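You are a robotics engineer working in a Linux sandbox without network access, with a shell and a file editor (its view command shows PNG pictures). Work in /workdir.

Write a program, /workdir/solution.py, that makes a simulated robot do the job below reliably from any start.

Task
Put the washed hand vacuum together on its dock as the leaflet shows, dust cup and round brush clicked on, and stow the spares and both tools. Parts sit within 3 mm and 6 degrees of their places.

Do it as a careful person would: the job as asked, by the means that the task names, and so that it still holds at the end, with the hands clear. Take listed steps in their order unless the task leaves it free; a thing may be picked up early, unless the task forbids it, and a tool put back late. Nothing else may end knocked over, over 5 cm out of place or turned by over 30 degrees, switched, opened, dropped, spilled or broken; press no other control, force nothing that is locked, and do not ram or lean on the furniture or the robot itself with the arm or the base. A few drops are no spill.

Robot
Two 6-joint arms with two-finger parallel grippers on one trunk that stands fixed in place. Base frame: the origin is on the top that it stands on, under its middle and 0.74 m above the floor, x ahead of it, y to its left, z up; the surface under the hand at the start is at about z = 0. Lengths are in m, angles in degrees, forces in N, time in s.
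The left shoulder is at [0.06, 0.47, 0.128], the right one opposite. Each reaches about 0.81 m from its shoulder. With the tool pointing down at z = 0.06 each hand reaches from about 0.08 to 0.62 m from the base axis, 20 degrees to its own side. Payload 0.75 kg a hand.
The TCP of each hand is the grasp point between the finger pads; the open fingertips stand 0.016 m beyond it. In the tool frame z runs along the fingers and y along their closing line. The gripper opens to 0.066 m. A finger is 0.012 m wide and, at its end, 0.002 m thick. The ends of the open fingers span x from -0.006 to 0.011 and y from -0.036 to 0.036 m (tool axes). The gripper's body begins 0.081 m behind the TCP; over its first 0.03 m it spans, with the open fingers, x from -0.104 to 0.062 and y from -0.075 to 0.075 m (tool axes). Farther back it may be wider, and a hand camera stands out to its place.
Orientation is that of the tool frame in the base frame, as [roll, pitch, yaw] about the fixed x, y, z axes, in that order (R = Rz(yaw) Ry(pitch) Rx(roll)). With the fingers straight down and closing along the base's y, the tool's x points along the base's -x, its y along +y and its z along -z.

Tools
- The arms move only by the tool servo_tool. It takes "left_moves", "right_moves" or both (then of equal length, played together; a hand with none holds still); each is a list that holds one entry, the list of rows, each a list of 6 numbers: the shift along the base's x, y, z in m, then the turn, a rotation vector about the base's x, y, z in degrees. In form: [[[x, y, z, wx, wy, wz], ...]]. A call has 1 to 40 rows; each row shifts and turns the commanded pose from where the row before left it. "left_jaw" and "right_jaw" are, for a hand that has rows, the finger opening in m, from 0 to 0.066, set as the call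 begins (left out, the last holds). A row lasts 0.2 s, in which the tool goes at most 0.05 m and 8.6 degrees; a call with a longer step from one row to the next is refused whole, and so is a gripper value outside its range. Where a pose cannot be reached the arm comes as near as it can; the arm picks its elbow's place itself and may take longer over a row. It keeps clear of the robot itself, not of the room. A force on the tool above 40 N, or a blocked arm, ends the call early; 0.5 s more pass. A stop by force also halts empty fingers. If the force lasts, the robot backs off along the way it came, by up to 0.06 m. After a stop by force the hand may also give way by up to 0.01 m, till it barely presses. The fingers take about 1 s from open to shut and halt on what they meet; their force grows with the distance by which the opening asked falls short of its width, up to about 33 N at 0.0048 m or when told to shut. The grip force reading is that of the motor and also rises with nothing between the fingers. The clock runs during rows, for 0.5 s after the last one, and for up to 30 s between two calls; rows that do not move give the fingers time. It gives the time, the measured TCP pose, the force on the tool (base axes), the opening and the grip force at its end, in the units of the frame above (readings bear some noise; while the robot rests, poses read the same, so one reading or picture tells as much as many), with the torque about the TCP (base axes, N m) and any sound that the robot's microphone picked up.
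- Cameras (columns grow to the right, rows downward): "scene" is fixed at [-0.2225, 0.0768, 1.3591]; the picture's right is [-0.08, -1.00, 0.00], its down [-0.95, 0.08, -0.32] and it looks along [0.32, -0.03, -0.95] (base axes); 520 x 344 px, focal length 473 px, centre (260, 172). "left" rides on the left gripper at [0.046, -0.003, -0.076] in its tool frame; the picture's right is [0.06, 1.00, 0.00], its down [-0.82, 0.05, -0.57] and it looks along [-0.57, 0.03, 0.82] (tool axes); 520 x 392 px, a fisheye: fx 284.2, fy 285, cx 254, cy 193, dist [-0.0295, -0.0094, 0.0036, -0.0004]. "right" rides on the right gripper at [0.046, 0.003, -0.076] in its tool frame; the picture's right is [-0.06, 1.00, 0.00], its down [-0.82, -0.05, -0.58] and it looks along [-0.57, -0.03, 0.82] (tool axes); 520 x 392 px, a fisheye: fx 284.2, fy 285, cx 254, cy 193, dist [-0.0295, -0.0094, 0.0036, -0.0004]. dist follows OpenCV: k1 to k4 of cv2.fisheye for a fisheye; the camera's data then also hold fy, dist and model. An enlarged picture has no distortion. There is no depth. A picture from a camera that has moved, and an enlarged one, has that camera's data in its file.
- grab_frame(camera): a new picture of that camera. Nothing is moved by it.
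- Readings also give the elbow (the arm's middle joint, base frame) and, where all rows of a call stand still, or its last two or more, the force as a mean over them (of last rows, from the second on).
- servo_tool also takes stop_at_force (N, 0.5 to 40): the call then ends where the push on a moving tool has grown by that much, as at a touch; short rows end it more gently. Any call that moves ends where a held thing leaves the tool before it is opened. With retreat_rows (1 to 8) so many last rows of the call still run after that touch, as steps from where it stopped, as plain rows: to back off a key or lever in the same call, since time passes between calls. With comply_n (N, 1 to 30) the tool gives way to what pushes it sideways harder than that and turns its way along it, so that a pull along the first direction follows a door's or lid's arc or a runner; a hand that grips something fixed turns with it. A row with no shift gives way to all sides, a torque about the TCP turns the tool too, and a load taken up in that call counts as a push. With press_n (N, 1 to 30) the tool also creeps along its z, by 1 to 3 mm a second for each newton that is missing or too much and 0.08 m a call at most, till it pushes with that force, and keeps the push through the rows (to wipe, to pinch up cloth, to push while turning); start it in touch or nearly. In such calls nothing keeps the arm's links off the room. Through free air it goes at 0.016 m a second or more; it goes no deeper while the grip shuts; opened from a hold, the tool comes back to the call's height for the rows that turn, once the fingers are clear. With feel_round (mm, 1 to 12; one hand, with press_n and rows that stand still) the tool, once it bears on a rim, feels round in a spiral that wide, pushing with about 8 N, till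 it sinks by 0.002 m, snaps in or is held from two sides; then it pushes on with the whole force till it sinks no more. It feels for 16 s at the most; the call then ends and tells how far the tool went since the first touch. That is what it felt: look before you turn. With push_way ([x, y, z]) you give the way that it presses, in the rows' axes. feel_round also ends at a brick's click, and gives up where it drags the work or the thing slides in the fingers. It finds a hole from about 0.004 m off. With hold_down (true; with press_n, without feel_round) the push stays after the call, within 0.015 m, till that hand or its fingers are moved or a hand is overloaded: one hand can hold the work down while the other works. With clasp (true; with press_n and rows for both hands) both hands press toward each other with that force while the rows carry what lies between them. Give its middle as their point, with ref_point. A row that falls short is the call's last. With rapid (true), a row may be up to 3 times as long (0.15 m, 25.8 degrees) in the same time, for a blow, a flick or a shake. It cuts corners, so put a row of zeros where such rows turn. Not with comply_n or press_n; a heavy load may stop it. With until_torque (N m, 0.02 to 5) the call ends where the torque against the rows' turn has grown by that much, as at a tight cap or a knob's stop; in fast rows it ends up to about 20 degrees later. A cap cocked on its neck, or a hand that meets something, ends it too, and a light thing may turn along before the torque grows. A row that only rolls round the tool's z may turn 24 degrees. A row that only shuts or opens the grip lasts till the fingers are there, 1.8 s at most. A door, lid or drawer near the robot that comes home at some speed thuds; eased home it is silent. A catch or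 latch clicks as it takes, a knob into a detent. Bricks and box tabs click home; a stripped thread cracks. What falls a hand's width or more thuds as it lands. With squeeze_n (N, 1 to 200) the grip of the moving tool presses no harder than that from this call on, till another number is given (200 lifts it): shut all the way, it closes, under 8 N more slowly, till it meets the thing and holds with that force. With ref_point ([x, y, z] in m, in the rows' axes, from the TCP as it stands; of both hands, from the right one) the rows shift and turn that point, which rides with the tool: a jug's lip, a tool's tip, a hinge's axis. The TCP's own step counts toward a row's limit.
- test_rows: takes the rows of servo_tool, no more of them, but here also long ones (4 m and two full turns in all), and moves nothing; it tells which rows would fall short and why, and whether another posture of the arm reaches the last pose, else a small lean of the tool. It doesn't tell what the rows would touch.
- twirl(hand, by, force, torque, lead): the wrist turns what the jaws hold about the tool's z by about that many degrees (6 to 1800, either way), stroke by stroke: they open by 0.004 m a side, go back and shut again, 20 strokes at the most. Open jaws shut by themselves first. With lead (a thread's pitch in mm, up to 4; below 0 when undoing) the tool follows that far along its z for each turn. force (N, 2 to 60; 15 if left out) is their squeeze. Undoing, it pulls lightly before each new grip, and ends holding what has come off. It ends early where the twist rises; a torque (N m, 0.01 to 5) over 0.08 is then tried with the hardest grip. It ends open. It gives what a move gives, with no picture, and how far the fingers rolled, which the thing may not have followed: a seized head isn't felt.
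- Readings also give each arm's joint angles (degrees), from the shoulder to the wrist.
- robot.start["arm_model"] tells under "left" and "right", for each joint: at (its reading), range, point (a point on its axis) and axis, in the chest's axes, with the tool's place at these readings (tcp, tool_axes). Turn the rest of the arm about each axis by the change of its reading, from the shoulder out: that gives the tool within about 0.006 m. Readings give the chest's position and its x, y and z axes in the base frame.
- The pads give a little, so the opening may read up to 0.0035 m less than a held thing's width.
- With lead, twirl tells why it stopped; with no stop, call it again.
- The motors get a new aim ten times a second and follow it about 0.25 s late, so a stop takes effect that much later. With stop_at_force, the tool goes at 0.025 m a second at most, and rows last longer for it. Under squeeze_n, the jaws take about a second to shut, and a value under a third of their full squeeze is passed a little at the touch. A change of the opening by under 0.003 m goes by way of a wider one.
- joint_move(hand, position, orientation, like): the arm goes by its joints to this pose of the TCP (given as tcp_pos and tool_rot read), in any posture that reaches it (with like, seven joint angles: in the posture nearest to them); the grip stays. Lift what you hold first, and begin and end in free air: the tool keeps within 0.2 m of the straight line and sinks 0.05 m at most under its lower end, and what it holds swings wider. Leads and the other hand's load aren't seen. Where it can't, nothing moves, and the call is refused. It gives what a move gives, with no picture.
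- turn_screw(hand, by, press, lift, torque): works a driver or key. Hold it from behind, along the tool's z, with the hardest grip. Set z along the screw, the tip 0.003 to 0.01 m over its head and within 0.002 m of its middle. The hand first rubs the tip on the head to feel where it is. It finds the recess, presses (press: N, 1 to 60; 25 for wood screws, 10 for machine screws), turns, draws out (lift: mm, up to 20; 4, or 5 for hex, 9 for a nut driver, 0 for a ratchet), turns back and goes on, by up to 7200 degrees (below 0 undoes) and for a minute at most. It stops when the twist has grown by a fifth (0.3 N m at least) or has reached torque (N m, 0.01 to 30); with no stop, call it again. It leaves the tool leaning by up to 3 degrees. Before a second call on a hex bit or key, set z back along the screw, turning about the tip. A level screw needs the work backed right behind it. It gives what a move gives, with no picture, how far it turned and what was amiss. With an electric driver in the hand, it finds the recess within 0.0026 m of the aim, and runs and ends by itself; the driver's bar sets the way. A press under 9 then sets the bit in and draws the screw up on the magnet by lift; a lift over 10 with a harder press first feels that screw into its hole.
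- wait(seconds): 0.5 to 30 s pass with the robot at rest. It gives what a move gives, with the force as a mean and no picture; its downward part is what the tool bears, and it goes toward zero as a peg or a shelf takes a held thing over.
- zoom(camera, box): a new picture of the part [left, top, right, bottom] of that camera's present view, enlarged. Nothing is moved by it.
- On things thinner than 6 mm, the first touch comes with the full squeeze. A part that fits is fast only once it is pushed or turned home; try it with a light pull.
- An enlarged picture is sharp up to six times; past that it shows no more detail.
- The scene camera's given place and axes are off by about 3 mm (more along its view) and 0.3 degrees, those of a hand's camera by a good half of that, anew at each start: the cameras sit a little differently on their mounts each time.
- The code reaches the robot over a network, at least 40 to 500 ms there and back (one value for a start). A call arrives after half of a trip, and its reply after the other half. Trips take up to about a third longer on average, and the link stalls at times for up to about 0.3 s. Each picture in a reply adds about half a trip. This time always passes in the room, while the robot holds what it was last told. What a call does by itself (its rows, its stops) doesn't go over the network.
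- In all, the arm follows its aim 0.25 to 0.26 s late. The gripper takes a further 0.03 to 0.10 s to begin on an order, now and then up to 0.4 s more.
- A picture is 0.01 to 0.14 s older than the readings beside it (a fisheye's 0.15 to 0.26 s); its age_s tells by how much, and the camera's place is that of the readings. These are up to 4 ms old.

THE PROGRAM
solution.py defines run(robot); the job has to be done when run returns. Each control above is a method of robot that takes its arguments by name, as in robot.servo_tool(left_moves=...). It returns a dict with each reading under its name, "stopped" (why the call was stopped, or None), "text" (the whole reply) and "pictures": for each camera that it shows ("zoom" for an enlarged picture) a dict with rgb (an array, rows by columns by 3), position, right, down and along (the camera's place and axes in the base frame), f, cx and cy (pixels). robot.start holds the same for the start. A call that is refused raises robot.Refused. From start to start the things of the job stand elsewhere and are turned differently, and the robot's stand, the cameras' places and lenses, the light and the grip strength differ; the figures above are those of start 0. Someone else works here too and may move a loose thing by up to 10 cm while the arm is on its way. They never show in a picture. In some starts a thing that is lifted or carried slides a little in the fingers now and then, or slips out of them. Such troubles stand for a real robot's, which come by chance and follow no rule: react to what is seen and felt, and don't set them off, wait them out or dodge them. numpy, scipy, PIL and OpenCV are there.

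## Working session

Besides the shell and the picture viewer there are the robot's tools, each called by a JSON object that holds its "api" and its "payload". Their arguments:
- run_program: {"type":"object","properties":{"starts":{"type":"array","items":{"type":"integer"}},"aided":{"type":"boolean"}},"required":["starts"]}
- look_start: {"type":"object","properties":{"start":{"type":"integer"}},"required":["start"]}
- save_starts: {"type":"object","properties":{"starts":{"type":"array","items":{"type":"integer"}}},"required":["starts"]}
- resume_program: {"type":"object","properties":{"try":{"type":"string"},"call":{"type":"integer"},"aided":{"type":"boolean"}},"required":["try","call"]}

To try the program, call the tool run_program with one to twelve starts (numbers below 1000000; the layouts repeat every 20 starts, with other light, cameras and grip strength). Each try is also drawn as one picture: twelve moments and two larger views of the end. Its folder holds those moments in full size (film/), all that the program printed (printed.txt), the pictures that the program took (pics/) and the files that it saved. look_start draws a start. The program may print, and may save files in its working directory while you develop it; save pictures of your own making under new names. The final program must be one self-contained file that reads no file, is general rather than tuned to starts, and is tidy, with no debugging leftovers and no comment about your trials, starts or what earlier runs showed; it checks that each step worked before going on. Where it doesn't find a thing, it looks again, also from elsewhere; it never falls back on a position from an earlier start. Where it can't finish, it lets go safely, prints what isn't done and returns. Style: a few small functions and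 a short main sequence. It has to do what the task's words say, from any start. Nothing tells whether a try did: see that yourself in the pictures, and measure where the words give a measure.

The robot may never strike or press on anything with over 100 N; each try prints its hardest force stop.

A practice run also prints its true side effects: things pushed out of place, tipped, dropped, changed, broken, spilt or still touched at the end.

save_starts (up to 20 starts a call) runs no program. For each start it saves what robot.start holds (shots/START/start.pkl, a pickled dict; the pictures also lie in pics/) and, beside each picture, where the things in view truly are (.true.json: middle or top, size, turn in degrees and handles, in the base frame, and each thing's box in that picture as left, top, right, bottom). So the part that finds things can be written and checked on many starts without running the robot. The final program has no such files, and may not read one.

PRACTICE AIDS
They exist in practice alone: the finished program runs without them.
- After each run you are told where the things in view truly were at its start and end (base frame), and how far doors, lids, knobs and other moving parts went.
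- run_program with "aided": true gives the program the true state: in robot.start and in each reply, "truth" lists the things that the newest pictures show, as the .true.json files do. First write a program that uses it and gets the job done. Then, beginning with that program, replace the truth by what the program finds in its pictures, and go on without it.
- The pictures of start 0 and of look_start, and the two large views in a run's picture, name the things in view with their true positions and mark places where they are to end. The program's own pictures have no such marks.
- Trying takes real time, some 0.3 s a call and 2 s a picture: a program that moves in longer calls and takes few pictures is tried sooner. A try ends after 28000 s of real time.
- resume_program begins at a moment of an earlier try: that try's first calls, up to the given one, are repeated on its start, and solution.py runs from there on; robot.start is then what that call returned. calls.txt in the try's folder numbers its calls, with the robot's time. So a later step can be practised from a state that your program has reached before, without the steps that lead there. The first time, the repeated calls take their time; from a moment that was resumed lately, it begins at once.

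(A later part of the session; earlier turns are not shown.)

```bash
cd /workdir/dev; wc -l src/*.py *.py tests/*.py; cat src/a_geom.py src/b_shapes.py
```

```text
    65 src/a_geom.py
   167 src/b_shapes.py
   183 src/c_view.py
   285 src/d_arm.py
   325 src/e_plan.py
   269 src/f_survey.py
   187 src/g_skill.py
    46 src/h_main.py
    14 an_cmd.py
    27 an_err.py
    19 an_err2.py
    12 an_err3.py
    39 an_model.py
    10 build.py
    39 calib.py
    22 dbg_find.py
     8 ed.py
    23 kin0.py
    45 lib.py
    11 mont.py
    28 mos.py
    12 show.py
    34 smoke.py
    26 t_find.py
     9 t_plan.py
    27 util.py
    53 z_dev.py
    36 tests/aided.py
    15 tests/arm.py
    26 tests/calib.py
    43 tests/collect.py
    53 tests/first.py
  2158 total
from collections import namedtuple
from itertools import product

import cv2
import numpy as np
from scipy.spatial.distance import cdist
from scipy.spatial.transform import Rotation

MM = 0.001
DEG = np.pi / 180
UP = np.array([0.0, 0.0, 1.0])


# ---------------------------------------------------------------- poses

def pose(shift=(0, 0, 0), turn=(0, 0, 0)):
    """A 4x4 pose from a position and a rotation vector."""
    T = np.eye(4)
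    T[:3, :3] = cv2.Rodrigues(np.asarray(turn, float))[0]
    T[:3, 3] = shift
    return T


def turned(degrees):
    return pose(turn=UP * degrees * DEG)


def inv(T):
    return np.linalg.inv(T)


def carry(T, points):
    return points @ T[:3, :3].T + T[:3, 3]


def turn_of(T):
    return Rotation.from_matrix(T[:3, :3]).as_rotvec()


def moved(T, step):
    """T shifted by step[:3] and turned about its own origin by step[3:], in base axes."""
    out = pose(turn=step[3:]) @ T if len(step) > 3 else T.copy()
    out[:3, 3] = T[:3, 3] + step[:3]
    return out


def step_between(A, B):
    return np.r_[B[:3, 3] - A[:3, 3], turn_of(B @ inv(A))]


def norm(v):
    return np.sqrt(np.einsum('...i,...i', v, v))


def unit(v):
    return v / (norm(v)[..., None] + 1e-12)


def yaw_of(T):
    return np.arctan2(T[1, 0], T[0, 0])


def lean_of(T):
    return np.arccos(np.clip(T[2, 2], -1, 1))


# ---------------------------------------------------------------- shapes

# Log brightness, warmth and greenness of each surface, and how much they vary.
COLOURS = {
    'wood': [(0.03, 0.5, 0.02), (0.28, 0.085, 0.04)],
    'white': [(0.5, 0.17, 0.01), (0.35, 0.1, 0.04)],
    'grey': [(-0.05, 0.13, 0), (0.3, 0.08, 0.04)],
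    'black': [(-0.85, 0.17, 0), (0.28, 0.17, 0.05)],
    'steel': [(0.2, 0.22, 0.01), (0.45, 0.13, 0.04)],
    'smoke': [(-0.16, 0.23, 0.02), (0.2, 0.09, 0.04)],
    'copper': [(-0.2, 0.7, -0.02), (0.35, 0.22, 0.05)],
    'orange': [(0, 1.25, 0.03), (0.3, 0.2, 0.06)],
    'red': [(-0.1, 1, -0.36), (0.3, 0.2, 0.09)],
    'blue': [(-0.25, -0.43, -0.07), (0.35, 0.15, 0.05)],
    'green': [(-0.25, -0.03, 0.5), (0.35, 0.15, 0.1)],
    'felt': [(-0.3, 0, 0.21), (0.25, 0.12, 0.055)],
    'print': [(0.35, 0.14, 0.01), (0.6, 0.1, 0.04)],
    'drab': [(-0.3, 0.1, 0), (1.2, 0.25, 0.06)],
}


def outline(z, half_x, half_y, corner):
    """48 points round a rounded rectangle; a circle if all three sizes are equal."""
    angle = (np.arange(48) + 0.5) * np.pi / 24
    way = np.c_[np.cos(angle), np.sin(angle)]
    return np.c_[np.sign(way) * [half_x - corner, half_y - corner] + corner * way, np.full(48, z)]


def section(row):
    """(z, radius) or (z, half x, half y, corner radius) in mm, as four numbers in m."""
    sizes = [v for v in row if not isinstance(v, str)]
    return np.array(sizes if len(sizes) == 4 else sizes + sizes[1:] * 2, float) * MM


def edge_samples(start, end, side_a, side_b, sharp, spacing):
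    """Rows of (point, direction, the normals to both sides, sharpness) along line pieces."""
    run = np.r_[0, np.cumsum(norm(end - start))]
    spots = np.interp(np.arange(spacing / 2, run[-1] - 1e-9, spacing), run, np.arange(len(run)))
    piece, along = spots.astype(int), (end - start)[spots.astype(int)]
    return np.c_[start[piece] + (spots - piece)[:, None] * along, unit(along), side_a[piece], side_b[piece],
                 np.full(len(piece), sharp)]


def side_gap(x, y, half_x, half_y, corner):
    dx, dy = abs(x) - half_x + corner, abs(y) - half_y + corner
    return np.hypot(dx.clip(0), dy.clip(0)) + np.maximum(dx, dy).clip(None, 0) - corner


class Solid:
    """A stack of sections. A section that names a colour shows as an edge, with that colour
    above it. Marks are patches on the two end faces; a bore runs from its section to the top."""

    def __init__(self, rows, marks=(), bore=None, x=0, spacing=2.03):
        self.rows = np.array([section(row) for row in rows])
        self.offset, self.bore = np.array([x * MM, 0, 0]), bore and section(bore)
        self.edges = self.find_edges(rows, marks, spacing * MM)
        self.skin = self.find_skin(rows, marks, 1.3 * spacing * MM)

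    def find_edges(self, rows, marks, spacing):
        rings = np.array([outline(*row) for row in self.rows]) + self.offset
        after = np.roll(rings, -1, axis=1)
        top = np.tile(UP, (48, 1))
        walls = unit(np.cross(after[:-1] - rings[1:], after[1:] - rings[:-1]))
        faces = [-top, *walls, top]
        edges = [edge_samples(rings[i], after[i], faces[i], faces[i + 1], isinstance(row[-1], str), spacing)
                 for i, row in enumerate(rows)]
        edges += [edge_samples(rings[i], rings[i + 1], wall, np.roll(wall, 1, axis=0), 0, spacing)
                  for i, wall in enumerate(walls)]
        for x, row in marks:
            ring, face = outline(*section(row)) + [x * MM, 0, 0], top if row[0] else -top
            edges.append(edge_samples(ring, np.roll(ring, -1, axis=0), face, face, 1, spacing))
        return np.vstack(edges)

    def find_skin(self, rows, marks, spacing):
        """Rows of (point, radius, colour number, normal) of spots that cover the surface."""
        half = np.array([*self.rows[:, 1:3].max(axis=0), self.rows[-1, 0] / 2])
        grid = np.stack(np.meshgrid(*[-np.arange(-h, h + spacing, spacing) for h in half]), axis=-1).reshape(-1, 3)
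        grid += self.offset + UP * half
        near = grid[abs(self.gap(grid)) < spacing / 2]
        normals = unit(np.array([self.gap(near + d) - self.gap(near - d) for d in np.eye(3) * spacing / 2]).T)
        points = near - normals * self.gap(near)[:, None]
        colour = np.zeros(len(points))
        for row in rows:
            if row[-1] in COLOURS:
                colour[points[:, 2] > (row[0] - 0.1) * MM] = list(COLOURS).index(row[-1])
        for x, row in marks:
            inside = side_gap(points[:, 0] - x * MM, points[:, 1], *section(row)[1:]) < 0
            colour[inside & (abs(points[:, 2] - row[0] * MM) < MM)] = list(COLOURS).index(row[-1])
        return np.c_[points, np.full(len(points), spacing), colour, normals]

    def gap(self, points):
        """About how far points lie outside the solid (below 0: inside)."""
        x, y, z = np.moveaxis(points - self.offset, -1, 0)
        side = side_gap(x, y, *(np.interp(z, self.rows[:, 0], self.rows[:, i]) for i in (1, 2, 3)))
        above = np.maximum(z - self.rows[-1, 0], self.rows[0, 0] - z)
        gap = np.hypot(side.clip(0), above.clip(0)) + np.maximum(side, above).clip(None, 0)
        if self.bore is None:
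            return gap
        return np.maximum(gap, np.minimum(z - self.bore[0], -side_gap(x, y, *self.bore[1:])))


class Shape:
    def __init__(self, *solids, clear=False):
        self.solids, self.clear = solids, clear
        self.edges = np.vstack([solid.edges for solid in solids])
        self.skin = np.random.default_rng(0).permutation(np.vstack([solid.skin for solid in solids]))
        self.height = self.edges[:, 2].max()
        self.middle = UP * self.height / 2
        self.radius = norm(self.edges[:, :2]).max()
        self.reach = np.hypot(self.radius, self.height / 2)
        self.round = bool(np.all(solids[0].rows[:, 1] == solids[0].rows[:, 2]))

    def gap(self, points):
        return np.min([solid.gap(points) for solid in self.solids], axis=0)

    def hides(self, points, eye, margin):
        """Which points the shape hides from an eye (all in its own frame)."""
        ray = unit(eye - points)
        to_middle = self.middle - points
        nearest = np.sum(to_middle * ray, axis=1)
        ball = self.reach + abs(margin)
        half = np.sqrt((ball ** 2 - norm(to_middle) ** 2 + nearest ** 2).clip(0))
        first, last = (nearest - half).clip(MM), np.minimum(nearest + half, norm(eye - points))
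        hidden = last > first
        if hidden.any():
            depth = np.linspace(first[hidden], last[hidden], 32)[..., None]
            hidden[hidden] = self.gap(points[hidden] + depth * ray[hidden]).min(axis=0) < margin
        return hidden

    def seen_edges(self, eye):
        """Points and directions of the lines that the shape shows to an eye in its own frame."""
        E = self.edges
        ray = eye - E[:, :3]
        front_a, front_b = np.sum(ray * E[:, 6:9], axis=1) > 0, np.sum(ray * E[:, 9:12], axis=1) > 0
        E = E[(front_a != front_b) | (E[:, 12] > 0) & (front_a | self.clear)]
        if not self.clear:
            E = E[~self.hides(E[:, :3], eye, -0.15 * MM)]
        return E[:, :3], E[:, 3:6]


PEG = [(32, 11, 'grey'), (50, 11), (52, 10, 'grey')]
SOCKET = (0, (0, 12, 'black'))
SHAPES = {
    'dock': Shape(Solid([(0, 147.5, 52.5, 10.5, 'black'), (8.5, 147.5, 52.5, 10.5),
                         (8.51, 150, 55, 12.3, 'white'), (32, 150, 55, 12.3, 'white')],
                        [(-122, (32, 15.8, 'black')), (-66, (32, 20.8, 15.8, 0.1, 'black')),
                         (0, (32, 23.3, 'black'))], spacing=4),
                  Solid(PEG, x=64), Solid(PEG, x=116)),
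    'motor': Shape(Solid([(0, 19.7, 'white'), (4, 22.5), (66, 22.5), (88.5, 27), (114, 27, 'copper'),
                          (121, 27, 'white'), (125, 27), (125.01, 22.5), (131, 22.5), (133, 21.1)],
                         [(0, (133, 14.1, 'white'))], bore=(109, 13.5))),
    'disc': Shape(Solid([(0, 11, 'green'), (1.2, 12.4), (10.9, 12.4), (12.1, 11.2)], [(0, (12.3, 10.15, 'felt'))])),
    'filter': Shape(Solid([(0, 11.2, 'orange'), (2, 12.7), (12, 12.7), (12.01, 14.9), (16, 14.9, 'white'),
                           (50, 14.9, 'orange'), (53, 14.9), (55, 13)])),
    'guard': Shape(Solid([(0, 19.6, 'steel'), (48.8, 19.6), (52, 17, 'steel')], [(0, (0, 17, 'steel'))])),
    'cup': Shape(Solid([(0, 27.6, 'smoke'), (6.2, 27.6, 'smoke'), (6.21, 27), (68, 27), (77, 23.5), (85, 11.2),
                        (103, 11.2), (105, 10)]), clear=True),
    'brush': Shape(Solid([(0, 15.5, 'black'), (22.2, 15.5, 'copper'), (26.4, 15.5, 'black'), (34, 20.5),
                          (41.5, 20.3), (56, 22)])),
    'battery': Shape(Solid([(0, 18.4, 13.4, 0.5, 'black'), (1.5, 20, 15, 2), (52, 20, 15, 2, 'red'),
                            (60.5, 20, 15, 2.5), (62, 18.5, 13.5, 1)])),
    'crevice': Shape(Solid([(0, 15.4, 'grey'), (26, 15.4), (46, 13.6, 7, 4.5), (115, 12, 5, 3, 'grey')],
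                           [SOCKET, (0, (115.1, 10, 3, 0.1, 'black'))])),
    'upholstery': Shape(Solid([(0, 15.4, 'blue'), (26, 15.4), (50, 10, 28, 6.5), (60, 8, 28, 1.5, 'blue')],
                              [SOCKET, (0, (60.1, 7.9, 26, 0.1, 'black'))])),
}
```

```bash
cd /workdir/dev; cat src/c_view.py
```

```text
# ---------------------------------------------------------------- pictures

class View:
    """A picture with its camera; frame is the camera's pose (x right, y down, z ahead)."""

    def __init__(self, picture):
        self.rgb = picture['rgb'].astype(np.float32)
        self.frame = np.eye(4)
        self.frame[:3, :3] = Rotation.from_matrix(
            np.array([picture[axis] for axis in ('right', 'down', 'along')]).T).as_matrix()
        self.frame[:3, 3] = picture['position']
        self.focal = np.array([picture['f'], picture.get('fy', picture['f'])])
        self.centre = np.array([picture['cx'], picture['cy']]) - 0.5
        self.fisheye = picture['dist'] if picture.get('model') == 'fisheye' else None
        self.free = np.zeros(self.rgb.shape[:2], np.float32)
        self.free[3:-3, 3:-3] = 1
        if self.fisheye is not None:
            rows, columns = np.indices(self.free.shape)
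            self.free *= np.hypot(columns - self.centre[0], rows - self.centre[1]) < 0.96 * self.focal[0]
        self.blockers, self.balls = [], np.zeros((0, 4))
        self.tone = cv2.GaussianBlur(self.rgb + 25, (0, 0), 0.8)

    def project(self, points):
        x, y, z = np.moveaxis(carry(inv(self.frame), points), -1, 0)
        if self.fisheye is None:
            scale = 1 / z.clip(1e-3)
        else:
            off = np.hypot(x, y) + 1e-9
            angle = np.arctan2(off, z)
            scale = angle * np.polyval([*self.fisheye[::-1], 1], angle.clip(0, 1.6) ** 2) / off
        return np.stack([x * scale, y * scale], axis=-1) * self.focal + self.centre

    def lines(self, points, directions):
        """Pixels of edge points, and the way across the edge at each."""
        pixels = self.project(points)
        along = unit(self.project(points + 1e-4 * directions) - pixels)
        return pixels, along[..., ::-1] * [1, -1]

    def box(self, points):
        """The part of the picture to enlarge so that it shows the points."""
        pixels, size = self.project(points), np.array(self.free.shape[::-1])
        form = size if self.fisheye is None else size[[1, 1]]
        half = form * np.clip((np.ptp(pixels, axis=0) / form).max(), 1 / 6, 1) / 2
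        middle = np.clip((pixels.min(axis=0) + pixels.max(axis=0)) / 2, half, size - half)
        return np.round(np.r_[middle - half, middle + half]).astype(int).tolist()


def snap(robot, camera, box=None):
    if box is None:
        return View(robot.grab_frame(camera=camera)['pictures'][camera])
    return View(robot.zoom(camera=camera, box=box)['pictures']['zoom'])


def around(T, radius, low, high):
    """Points on two rings about a pose's z axis."""
    return carry(T, np.vstack([outline(z, radius, radius, radius)[::4] for z in (low, high)]))


def sample(image, pixels):
    flat = pixels.reshape(-1, 2).astype(np.float32)
    grid = np.resize(flat, (len(flat) // 1000 + 1, 1000, 2))
    values = cv2.remap(image, grid, None, cv2.INTER_LINEAR, borderMode=cv2.BORDER_REPLICATE)
    return values.reshape(-1, *image.shape[2:])[:len(flat)].reshape(pixels.shape[:-1] + image.shape[2:])


def in_sight(eye, points, solids, balls):
    """Which points are hidden neither by solids (shape, pose) nor by balls."""
    ray, to_ball = points - eye, balls[:, :3] - eye
    along = np.clip(unit(ray) @ to_ball.T, 0, norm(ray)[:, None])
    seen = np.all(norm(to_ball - along[..., None] * unit(ray)[:, None]) > balls[:, 3], axis=1)
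    for shape, T in solids:
        if not shape.clear:
            seen[seen] = ~shape.hides(carry(inv(T), points[seen]), carry(inv(T), eye), 0.8 * MM)
    return seen


def edges_in_view(view, things, T, others=()):
    """The visible edge points and directions of things (shape, pose) that ride on pose T."""
    eye = view.frame[:3, 3]
    placed = [(shape, T @ place) for shape, place in things]
    others = [*others, *[(shape, view.frame @ place) for shape, place in view.blockers]]
    found = []
    for i, (shape, place) in enumerate(placed):
        points, directions = shape.seen_edges(carry(inv(place), eye))
        points, directions = carry(place, points), directions @ place[:3, :3].T
        found.append(np.c_[points, directions][in_sight(eye, points, placed[:i] + placed[i + 1:] + others, view.balls)])
    found = np.vstack(found)
    return found[:, :3], found[:, 3:]


def edge_peaks(view, pixels, across, reach):
    """For each edge point, how clear an edge lies at each half pixel across it, and just where."""
    steps = np.arange(-reach - 1.5, reach + 1.75, 0.5)
    spots = pixels[:, None] + steps[:, None] * across[:, None]
    along = (across[:, ::-1] * [1, -1])[:, None]
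    tone = sum(sample(view.tone, spots + k * along) for k in (-1.5, 0, 1.5)) / 3
    change = tone[:, 4:] - tone[:, :-4]
    grey = change.mean(axis=-1)
    slope = np.hypot(grey, 2 * norm(change - grey[..., None]))
    before, here, after = slope[:, :-2], slope[:, 1:-1], slope[:, 2:]
    peak = (here > before) & (here >= after) & (sample(view.free, spots[:, 3:-3]) > 0.99)
    offsets = steps[3:-3] + 0.25 * peak * (after - before) / (2 * here - before - after + 1e-9)
    contrast = here / tone[:, 3:-3].mean(axis=-1)
    return peak * contrast ** 2 / (contrast ** 2 + 0.06 ** 2) * (1 + contrast.clip(0, 0.5)) / 1.5, offsets


def pixel_rates(view, points, across, origin):
    """How far edge points go across themselves for each of the six small motions of their body."""
    base = view.project(points)
    slope = np.stack([np.sum((view.project(points + 1e-5 * axis) - base) * across, axis=1) / 1e-5
                      for axis in np.eye(3)], axis=1)
    return np.c_[slope, np.cross(points - origin, slope)]


class Fit:
    def __init__(self, T, score, spread, count):
        self.T, self.score, self.spread, self.count = T, score, spread, count


def fit_edges(view, things, T, guess, doubt, others, widths):
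    """Draw pose T onto the picture's edges. doubt is the covariance of the guess."""
    stiffness = np.linalg.inv(doubt)
    for width in widths:
        points, directions = edges_in_view(view, things, T, others)
        pixels, across = view.lines(points, directions)
        inside = sample(view.free, pixels) > 0.99
        if inside.sum() < 15:
            return Fit(guess, 0, doubt, 0)
        points, pixels, across = points[inside], pixels[inside], across[inside]
        clear, offsets = edge_peaks(view, pixels, across, np.ceil(2.5 * width + 1))
        rates = pixel_rates(view, points, across, T[:3, 3])
        to_guess, step, each = step_between(T, guess), np.zeros(6), np.arange(len(points))
        for _ in range(5):
            pull = clear * np.exp(-0.5 * ((offsets - (rates @ step)[:, None]) / width) ** 2)
            best = pull.argmax(axis=1)
            weighted = rates.T * pull[each, best] / (1.5 * width) ** 2
            spread = np.linalg.inv(weighted @ rates + stiffness)
            step = spread @ (weighted @ offsets[each, best] + stiffness @ to_guess)
        T = moved(T, step)
    return Fit(T, pull[each, best].mean(), spread, len(points))


def likely_starts(view, things, guess, doubt, others, count):
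    """Poses near the guess at which the outline lies on edges, by shifting it over the picture."""
    points, directions = edges_in_view(view, things, guess, others)
    pixels, across = view.lines(points, directions)
    inside = np.flatnonzero(sample(view.free, pixels) > 0.99)
    if len(inside) < 15:
        return [guess]
    inside = inside[::len(inside) // 150 + 1]
    points, pixels, across = points[inside], pixels[inside], across[inside]
    flow = np.array([pixel_rates(view, points, axis, guess[:3, 3]).mean(axis=0) for axis in np.eye(2)])
    scatter = flow @ doubt @ flow.T
    to_step = doubt @ flow.T @ np.linalg.inv(scatter)
    reach = int(np.clip(3 * np.sqrt(scatter.diagonal().max()), 4, 70))
    side = np.arange(-reach, reach + 1, 2)
    shifts = np.stack(np.meshgrid(side, side), axis=-1)
    clear, _ = edge_peaks(view, pixels, across, 2 * reach)
    clear = cv2.GaussianBlur(cv2.dilate(clear, np.ones((1, 7))), (9, 1), 2)
    rates = pixel_rates(view, points, across, guess[:3, 3]) @ to_step
    column = np.round(2 * shifts @ rates.T).astype(int) + clear.shape[1] // 2
    score = clear[np.arange(len(points)), column.clip(0, clear.shape[1] - 1)].mean(axis=-1)
    score -= 0.005 * np.sum(shifts @ np.linalg.inv(scatter) * shifts, axis=-1)
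    peaks = score == cv2.dilate(score, np.ones((3, 3)))
    order = np.argsort(-score[peaks])[:count]
    return [moved(guess, to_step @ shift) for shift in shifts[peaks][order]]


def locate(view, things, guess, doubt, others=(), tries=4, widths=(4, 2, 1.2, 0.8)):
    """The best fit of things near a guess."""
    def merit(fit):
        off = step_between(guess, fit.T)
        return fit.score - 0.004 * off @ np.linalg.solve(doubt, off)

    starts = likely_starts(view, things, guess, doubt, others, tries)
    return max((fit_edges(view, things, T, guess, doubt, others, widths) for T in starts), key=merit)


def doubt_of(side, height, lean, yaw):
    """A covariance from standard deviations in mm and degrees."""
    return np.diag(np.array([side * MM, side * MM, height * MM, lean * DEG, lean * DEG, yaw * DEG]) ** 2)
```

```bash
cd /workdir/dev; cat src/d_arm.py
```

```text
# ---------------------------------------------------------------- arms

OPEN = 66 * MM
PAD = np.array([2.5, 0, 8]) * MM
FINGER_ROWS = [(0, 5.4, 0.6, 0.05), (50, 16.2, 9.2, 0.05)]
FINGER_END = Shape(Solid(FINGER_ROWS, spacing=1))
FINGER = Shape(Solid(FINGER_ROWS + [(59, 18, 11, 0.05), (68, 27, 12, 0.05), (78, 28, 12, 0.05),
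                                    (95, 19, 12, 0.05)]))

# An arm's errors: of the six joint readings, of its foot's place, and a rest at the tool (shift and
# turn) that holds only near the present posture.
ERROR_MEAN = np.r_[0, 0.25 * DEG, np.zeros(6), 3.5 * MM, np.zeros(6)]
ERROR_DOUBT = np.diag(np.r_[np.array([1, 0.4, 0.4, 3.2, 1.4, 2.7]) * DEG,
                            np.array([8, 8, 2, 2, 2, 2]) * MM, np.full(3, 0.6 * DEG)] ** 2)
REST = np.arange(15) >= 9


class Trouble(Exception):
    """A step did not work out; lost is a thing whose place is no longer known."""

    def __init__(self, message, lost=None):
        super().__init__(message)
        self.lost = lost


def gripper_balls(opening):
    """Balls (x, y, z, radius) that fill the hand, in the tool frame; the fingers come first."""
    finger = [(3, 1, 13, 3.5), (4, 3, 5, 5), (5, 4.5, -4, 6), (6, 7, -15, 8), (7, 10, -28, 11),
              (9, 14, -42, 13), (18, 17, -57, 14), (8, 18, -70, 14)]
    balls = [(2.5 + i * x, j * (y + opening / MM / 2), z, r)
             for x, y, z, r in finger for i in (-1, 1) for j in (-1, 1)]
    balls += [(x, y, -90, 17) for x in (-6, 11) for y in range(-63, 64, 18)]
    balls += [(-3, 0, z, 37) for z in range(-118, -205, -28)]
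    balls += [(54, 0, -82, 13), (35, 0, -86, 9), (-50, 0, -128, 22)]
    balls += [(x, y, z, 22) for x, z in ((-72, -127), (-93, -121)) for y in (-8, 8)]
    return np.array(balls) * MM


def about(axis, angles):
    return Rotation.from_euler(axis, angles).as_matrix()


def lever(arm):
    """Turns a small motion of a body into the same motion told for a point that lies arm farther."""
    return np.block([[np.eye(3), np.cross(arm, np.eye(3))], [np.zeros((3, 3)), np.eye(3)]])


def doubt_moved(doubt, arm):
    return lever(arm) @ doubt @ lever(arm).T


def give(q):
    """How far the joints sag under the arm's weight, and how far friction holds them back."""
    upper, fore, hand = np.sin(np.cumsum(q[[1, 2, 4]]))
    weight = np.array([0, 0.6 * upper + 0.4 * fore + 0.1 * hand, fore + 0.25 * hand, 0, hand, 0])
    return (weight * [0, 1.8, 0.35, 0, 0.3, 0] * DEG,
            (abs(weight) * [0, 0.95, 0, 0, 0, 0] + [0.16, 0.45, 0.45, 0.1, 0.17, 0.15]) * DEG)


class Arm:
    """One arm. It keeps track of how its true pose differs from the readings (error, doubt),
    of the joint angles that its motors are told (aim) and of how far they fall short (trim)."""

    def __init__(self, robot, name, team):
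        self.robot, self.name, self.team = robot, name, team
        model = robot.start['arm_model'][name]
        joints = np.array([*model['point'][1:6:2], model['tcp']])
        self.shoulder = joints[0] + robot.start['chest position']
        self.lengths = norm(np.diff(joints, axis=0))
        self.error, self.doubt = ERROR_MEAN, ERROR_DOUBT.copy()
        self.load = self.grip = self.held_width = self.empty_trim = None
        self.heard, self.free_height = '', 0
        self.read(robot.start)
        self.aim, self.trim = self.q - give(self.q)[0] / 2, np.array([0, 0.4, 0, 0, 0, 0]) * DEG
        zero = (self.q - np.delete(model['at'], 2) * DEG) * [0, 1, 1, 0, 0, 0]
        self.low, self.high = np.delete(model['range'], 2, axis=0).T * DEG + zero
        self.low[[2, 4]] = 12 * DEG, 6 * DEG
        self.lens = View(robot.start['pictures'][name])
        self.mount = self.find_mount(self.lens)
        self.lens.frame = self.mount @ inv(self.reading) @ self.lens.frame

    def read(self, reply):
        self.reading = pose(reply[self.name + '_tcp_pos'])
        self.reading[:3, :3] = about('xyz', np.array(reply[self.name + '_tool_rot']) * DEG)
        self.q = self.solve(self.reading[None])[0]
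        self.opening = reply[self.name + '_opening']
        self.force = np.array(reply[self.name + '_wrist_force'])  #D
        self.place_tool()

    def place_tool(self):
        self.tool = self.posture(self.q[None])[0][0]
        if self.load:
            self.load.T = self.tool @ self.grip

    @property
    def other(self):
        return self.team[self is self.team[0]]

    def fingers(self, shape):
        return [(shape, pose([PAD[0], side * (self.opening / 2 + 0.6 * MM), 16 * MM],
                             [np.pi + side * 11.8 * DEG, 0, 0])) for side in (1, -1)]

    def find_mount(self, view):
        """How far the camera sits off its given place on the tool, from where it sees the fingers."""
        fit = locate(view, self.fingers(FINGER_END), self.reading, doubt_of(2, 2, 0.15, 0.15), tries=2)
        return inv(fit.T) @ self.reading if fit.score > 0.35 else np.eye(4)

    def look(self, at=None):
        """A picture from the hand; if points are given, one that is enlarged to show them."""
        view = snap(self.robot, self.name, None if at is None else self.lens.box(carry(inv(self.tool), at)))
        view.frame = self.tool @ self.mount @ inv(self.reading) @ view.frame
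        view.blockers = [(shape, inv(view.frame) @ self.tool @ place) for shape, place in self.fingers(FINGER)]
        view.balls = self.other.body()
        return view

    def rates(self, T):
        """How a pose that rides on the tool changes with each of the arm's errors."""
        poses = self.posture(self.q + 1e-5 * np.eye(6))[0]
        joints = np.array([step_between(self.tool, S) for S in poses]).T / 1e-5
        return lever((T - self.tool)[:3, 3]) @ np.c_[joints, np.eye(6, 3), np.eye(6)]

    def doubt_at(self, T):
        return self.rates(T) @ self.doubt @ self.rates(T).T

    def loosen(self, T, doubt):
        self.doubt[9:, 9:] += doubt_moved(doubt, (self.tool - T)[:3, 3])

    def correct(self, seeming, true, doubt):
        """Take in that what seemed to this arm to have one pose truly has another, within a doubt."""
        before, tool = self.doubt_at(true), true @ inv(seeming) @ self.tool
        gain = self.doubt @ self.rates(true).T @ inv(before)
        self.doubt = self.doubt - gain @ (before - doubt) @ gain.T
        self.error = self.error + gain @ step_between(seeming, true)
        self.place_tool()
        self.error[REST] += step_between(self.tool, tool)
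        self.place_tool()

    def solve(self, poses):
        """Joint angles for read poses; a pose out of reach gets a straight elbow."""
        upper, fore, hand = self.lengths
        wrist = poses[:, :3, 3] - hand * poses[:, :3, 2] - self.shoulder
        waist = np.arctan2(wrist[:, 1], wrist[:, 0])
        elbow = np.arccos(np.clip((norm(wrist) ** 2 - upper ** 2 - fore ** 2) / (2 * upper * fore), -1, 1))
        lift = (np.arctan2(norm(wrist[:, :2]), wrist[:, 2])
                - np.arctan2(fore * np.sin(elbow), upper + fore * np.cos(elbow)))
        M = about('ZY', np.c_[waist, lift + elbow]).transpose(0, 2, 1) @ poses[:, :3, :3]
        return np.c_[waist, lift, elbow, np.arctan2(M[:, 1, 2], M[:, 0, 2]),
                     np.arccos(M[:, 2, 2].clip(-1, 1)), np.arctan2(M[:, 2, 1], -M[:, 2, 0])]

    def joints_for(self, poses):
        """Joint readings for true poses."""
        poses = np.array(poses)
        poses[:, :3, :3] = pose(turn=-self.error[12:])[:3, :3] @ poses[:, :3, :3]
        poses[:, :3, 3] -= self.error[6:9] + self.error[9:12]
        return self.solve(poses) - self.error[:6]

    def forward(self, q):
        """Read poses, elbows and wrists for rows of joint angles."""
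        upper, fore, hand = self.lengths
        elbow = self.shoulder + upper * about('ZY', q[:, :2])[:, :, 2]
        forearm = about('ZY', np.c_[q[:, 0], q[:, 1] + q[:, 2]])
        wrist = elbow + fore * forearm[:, :, 2]
        poses = np.tile(np.eye(4), (len(q), 1, 1))
        poses[:, :3, :3] = forearm @ about('ZYZ', q[:, 3:])
        poses[:, :3, 3] = wrist + hand * poses[:, :3, 2]
        return poses, elbow, wrist

    def posture(self, q):
        """True poses, elbows and wrists for rows of joint readings."""
        poses, elbow, wrist = self.forward(q + self.error[:6])
        shift = self.error[6:9] + self.error[9:12]
        poses[:, :3, :3] = pose(turn=self.error[12:])[:3, :3] @ poses[:, :3, :3]
        poses[:, :3, 3] += shift
        return poses, elbow + shift, wrist + shift

    def leeway(self, q):
        return np.minimum(q - self.low, self.high - q).min(axis=1)

    def balls(self, q, hand):
        """For rows of joint angles, the balls of the hand given and those that fill the arm."""
        poses, elbow, wrist = self.posture(q)
        share = np.linspace(0.1, 1, 8)[:, None]
        centres = np.hstack([hand[:, :3] @ poses[:, :3, :3].transpose(0, 2, 1) + poses[:, None, :3, 3],
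                             wrist[:, None] + share * (elbow - wrist)[:, None],
                             elbow[:, None] + 0.8 * share * (self.shoulder - elbow)[:, None]])
        radii = np.r_[hand[:, 3], [0.04] * 3, [0.058] * 3, [0.07] * 3, [0.045] * 7]
        return np.dstack([centres, np.tile(radii, (len(q), 1))])

    def body(self):
        return self.balls(self.q[None], gripper_balls(self.opening))[0]

    def send(self, rows, **options):
        """One call of the servo."""
        before = self.q
        reply = self.robot.servo_tool(**{self.name + '_moves': [np.round(rows, 6).tolist()]}, **options)
        for arm in self.team:
            arm.read(reply)
        kept = np.exp(-abs(self.q - before).max() / (40 * DEG) * REST)
        self.error = self.error * kept
        self.doubt = self.doubt * np.outer(kept, kept) + ERROR_DOUBT * (1 - kept ** 2)
        self.place_tool()
        self.heard += str(reply.get('heard') or '')
        if reply['stopped']:
            self.aim = self.q
        if self.load and (self.opening < 0.7 * self.held_width or 'left the tool' in str(reply['stopped'])):
            raise Trouble(f'the {self.load.kind} slipped out of the fingers', self.unload())
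        return reply

    def load_with(self, part):
        self.load, self.grip = part, inv(self.tool) @ part.T
        self.held_width, self.empty_trim = self.opening, self.trim

    def unload(self):
        part, self.load, self.trim = self.load, None, self.empty_trim
        return part

    def drive(self, aims, rest=1, **options):
        """Tell the motors a series of joint angles, then rest for some rows."""
        rows = np.vstack([rows_through(self.forward(np.array([self.aim, *aims]))[0]), np.zeros((rest, 6))])
        self.aim = aims[-1]
        for first in range(0, len(rows), 40):
            reply = self.send(rows[first:first + 40], **options)
            if reply['stopped']:
                break
        return reply

    def follow(self, path, pace=25 * MM, free=True, **options):
        """Go along a path of joint angles, leading each joint by what it gives.
        In free air, what is left over at the end goes into the trim."""
        path = np.vstack([self.q, path])
        size = np.maximum(norm(np.diff(self.forward(path)[0][:, :3, 3], axis=0)) / pace,
                          abs(np.diff(path, axis=0)).max(axis=1) / (8 * DEG))
        clock = np.r_[0, np.cumsum(size + 1e-9)]
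        ticks = np.linspace(0, clock[-1], int(clock[-1]) + 2)
        path = np.array([np.interp(ticks, clock, joint) for joint in path.T]).T
        sag, band = give(self.q)
        side, aims = np.clip((self.aim - self.trim + sag - self.q) / band, -0.8, 0.8), []
        for before, q in zip(path, path[1:]):
            sag, band = give(q)
            side = np.clip(side + (q - before) / (0.05 * band + 0.04 * DEG), -1, 1)
            aims.append(q - sag + band * side + self.trim)
        reply = self.drive(aims, 3 if pace > 10 * MM else 1, **options)
        if free and reply['stopped']:
            raise Trouble('the arm was stopped on its way')
        if free:
            miss = path[-1] - self.q
            self.trim = np.clip(self.trim + 0.3 * miss / max(1, abs(miss).max() / DEG), -3 * DEG, 3 * DEG)
            log('follow', len(aims), step_between(self.forward(path[-1:])[0][0], self.reading) / [MM, MM, MM, DEG, DEG, DEG], self.trim / DEG, side[1:3])  #D
        return reply

    def line(self, start, end):
        """Joint angles along the straight way between two true poses."""
        step = step_between(start, end)
        count = int(max(norm(step[:3]) / (8 * MM), norm(step[3:]) / (4 * DEG))) + 1
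        return self.joints_for([moved(start, step * (i + 1) / count) for i in range(count)])

    def go(self, T, pace=15 * MM, **options):
        path = self.line(self.tool, T)
        if self.leeway(path)[-1] < -5 * DEG or abs(np.diff([self.q, *path], axis=0)).max() > 1:
            raise Trouble('the pose is out of reach')
        return self.follow(path, pace, **options)

    def settle(self, T, within, tries=3, point=PAD):
        """Go to T till a point of the tool is within (sideways, up or down) of its place."""
        for _ in range(tries):
            miss = carry(T, point) - carry(self.tool, point)
            turn = norm(step_between(self.tool, T)[3:])
            if norm(miss[:2]) < within[0] and abs(miss[2]) < within[1] and turn < DEG:
                return
            self.go(T)

    def set_jaw(self, opening):
        return self.send(np.zeros((1, 6)), **{self.name + '_jaw': float(min(opening, OPEN))})


def rows_through(poses):
    """Servo rows that lead through poses."""
    rows = []
    for A, B in zip(poses, poses[1:]):
        row = step_between(A, B) / [1, 1, 1, DEG, DEG, DEG]
        count = int(max(norm(row[:3]) / 0.049, norm(row[3:]) / 8.5)) + 1
        rows += [row / count] * count
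    return np.array(rows)
```

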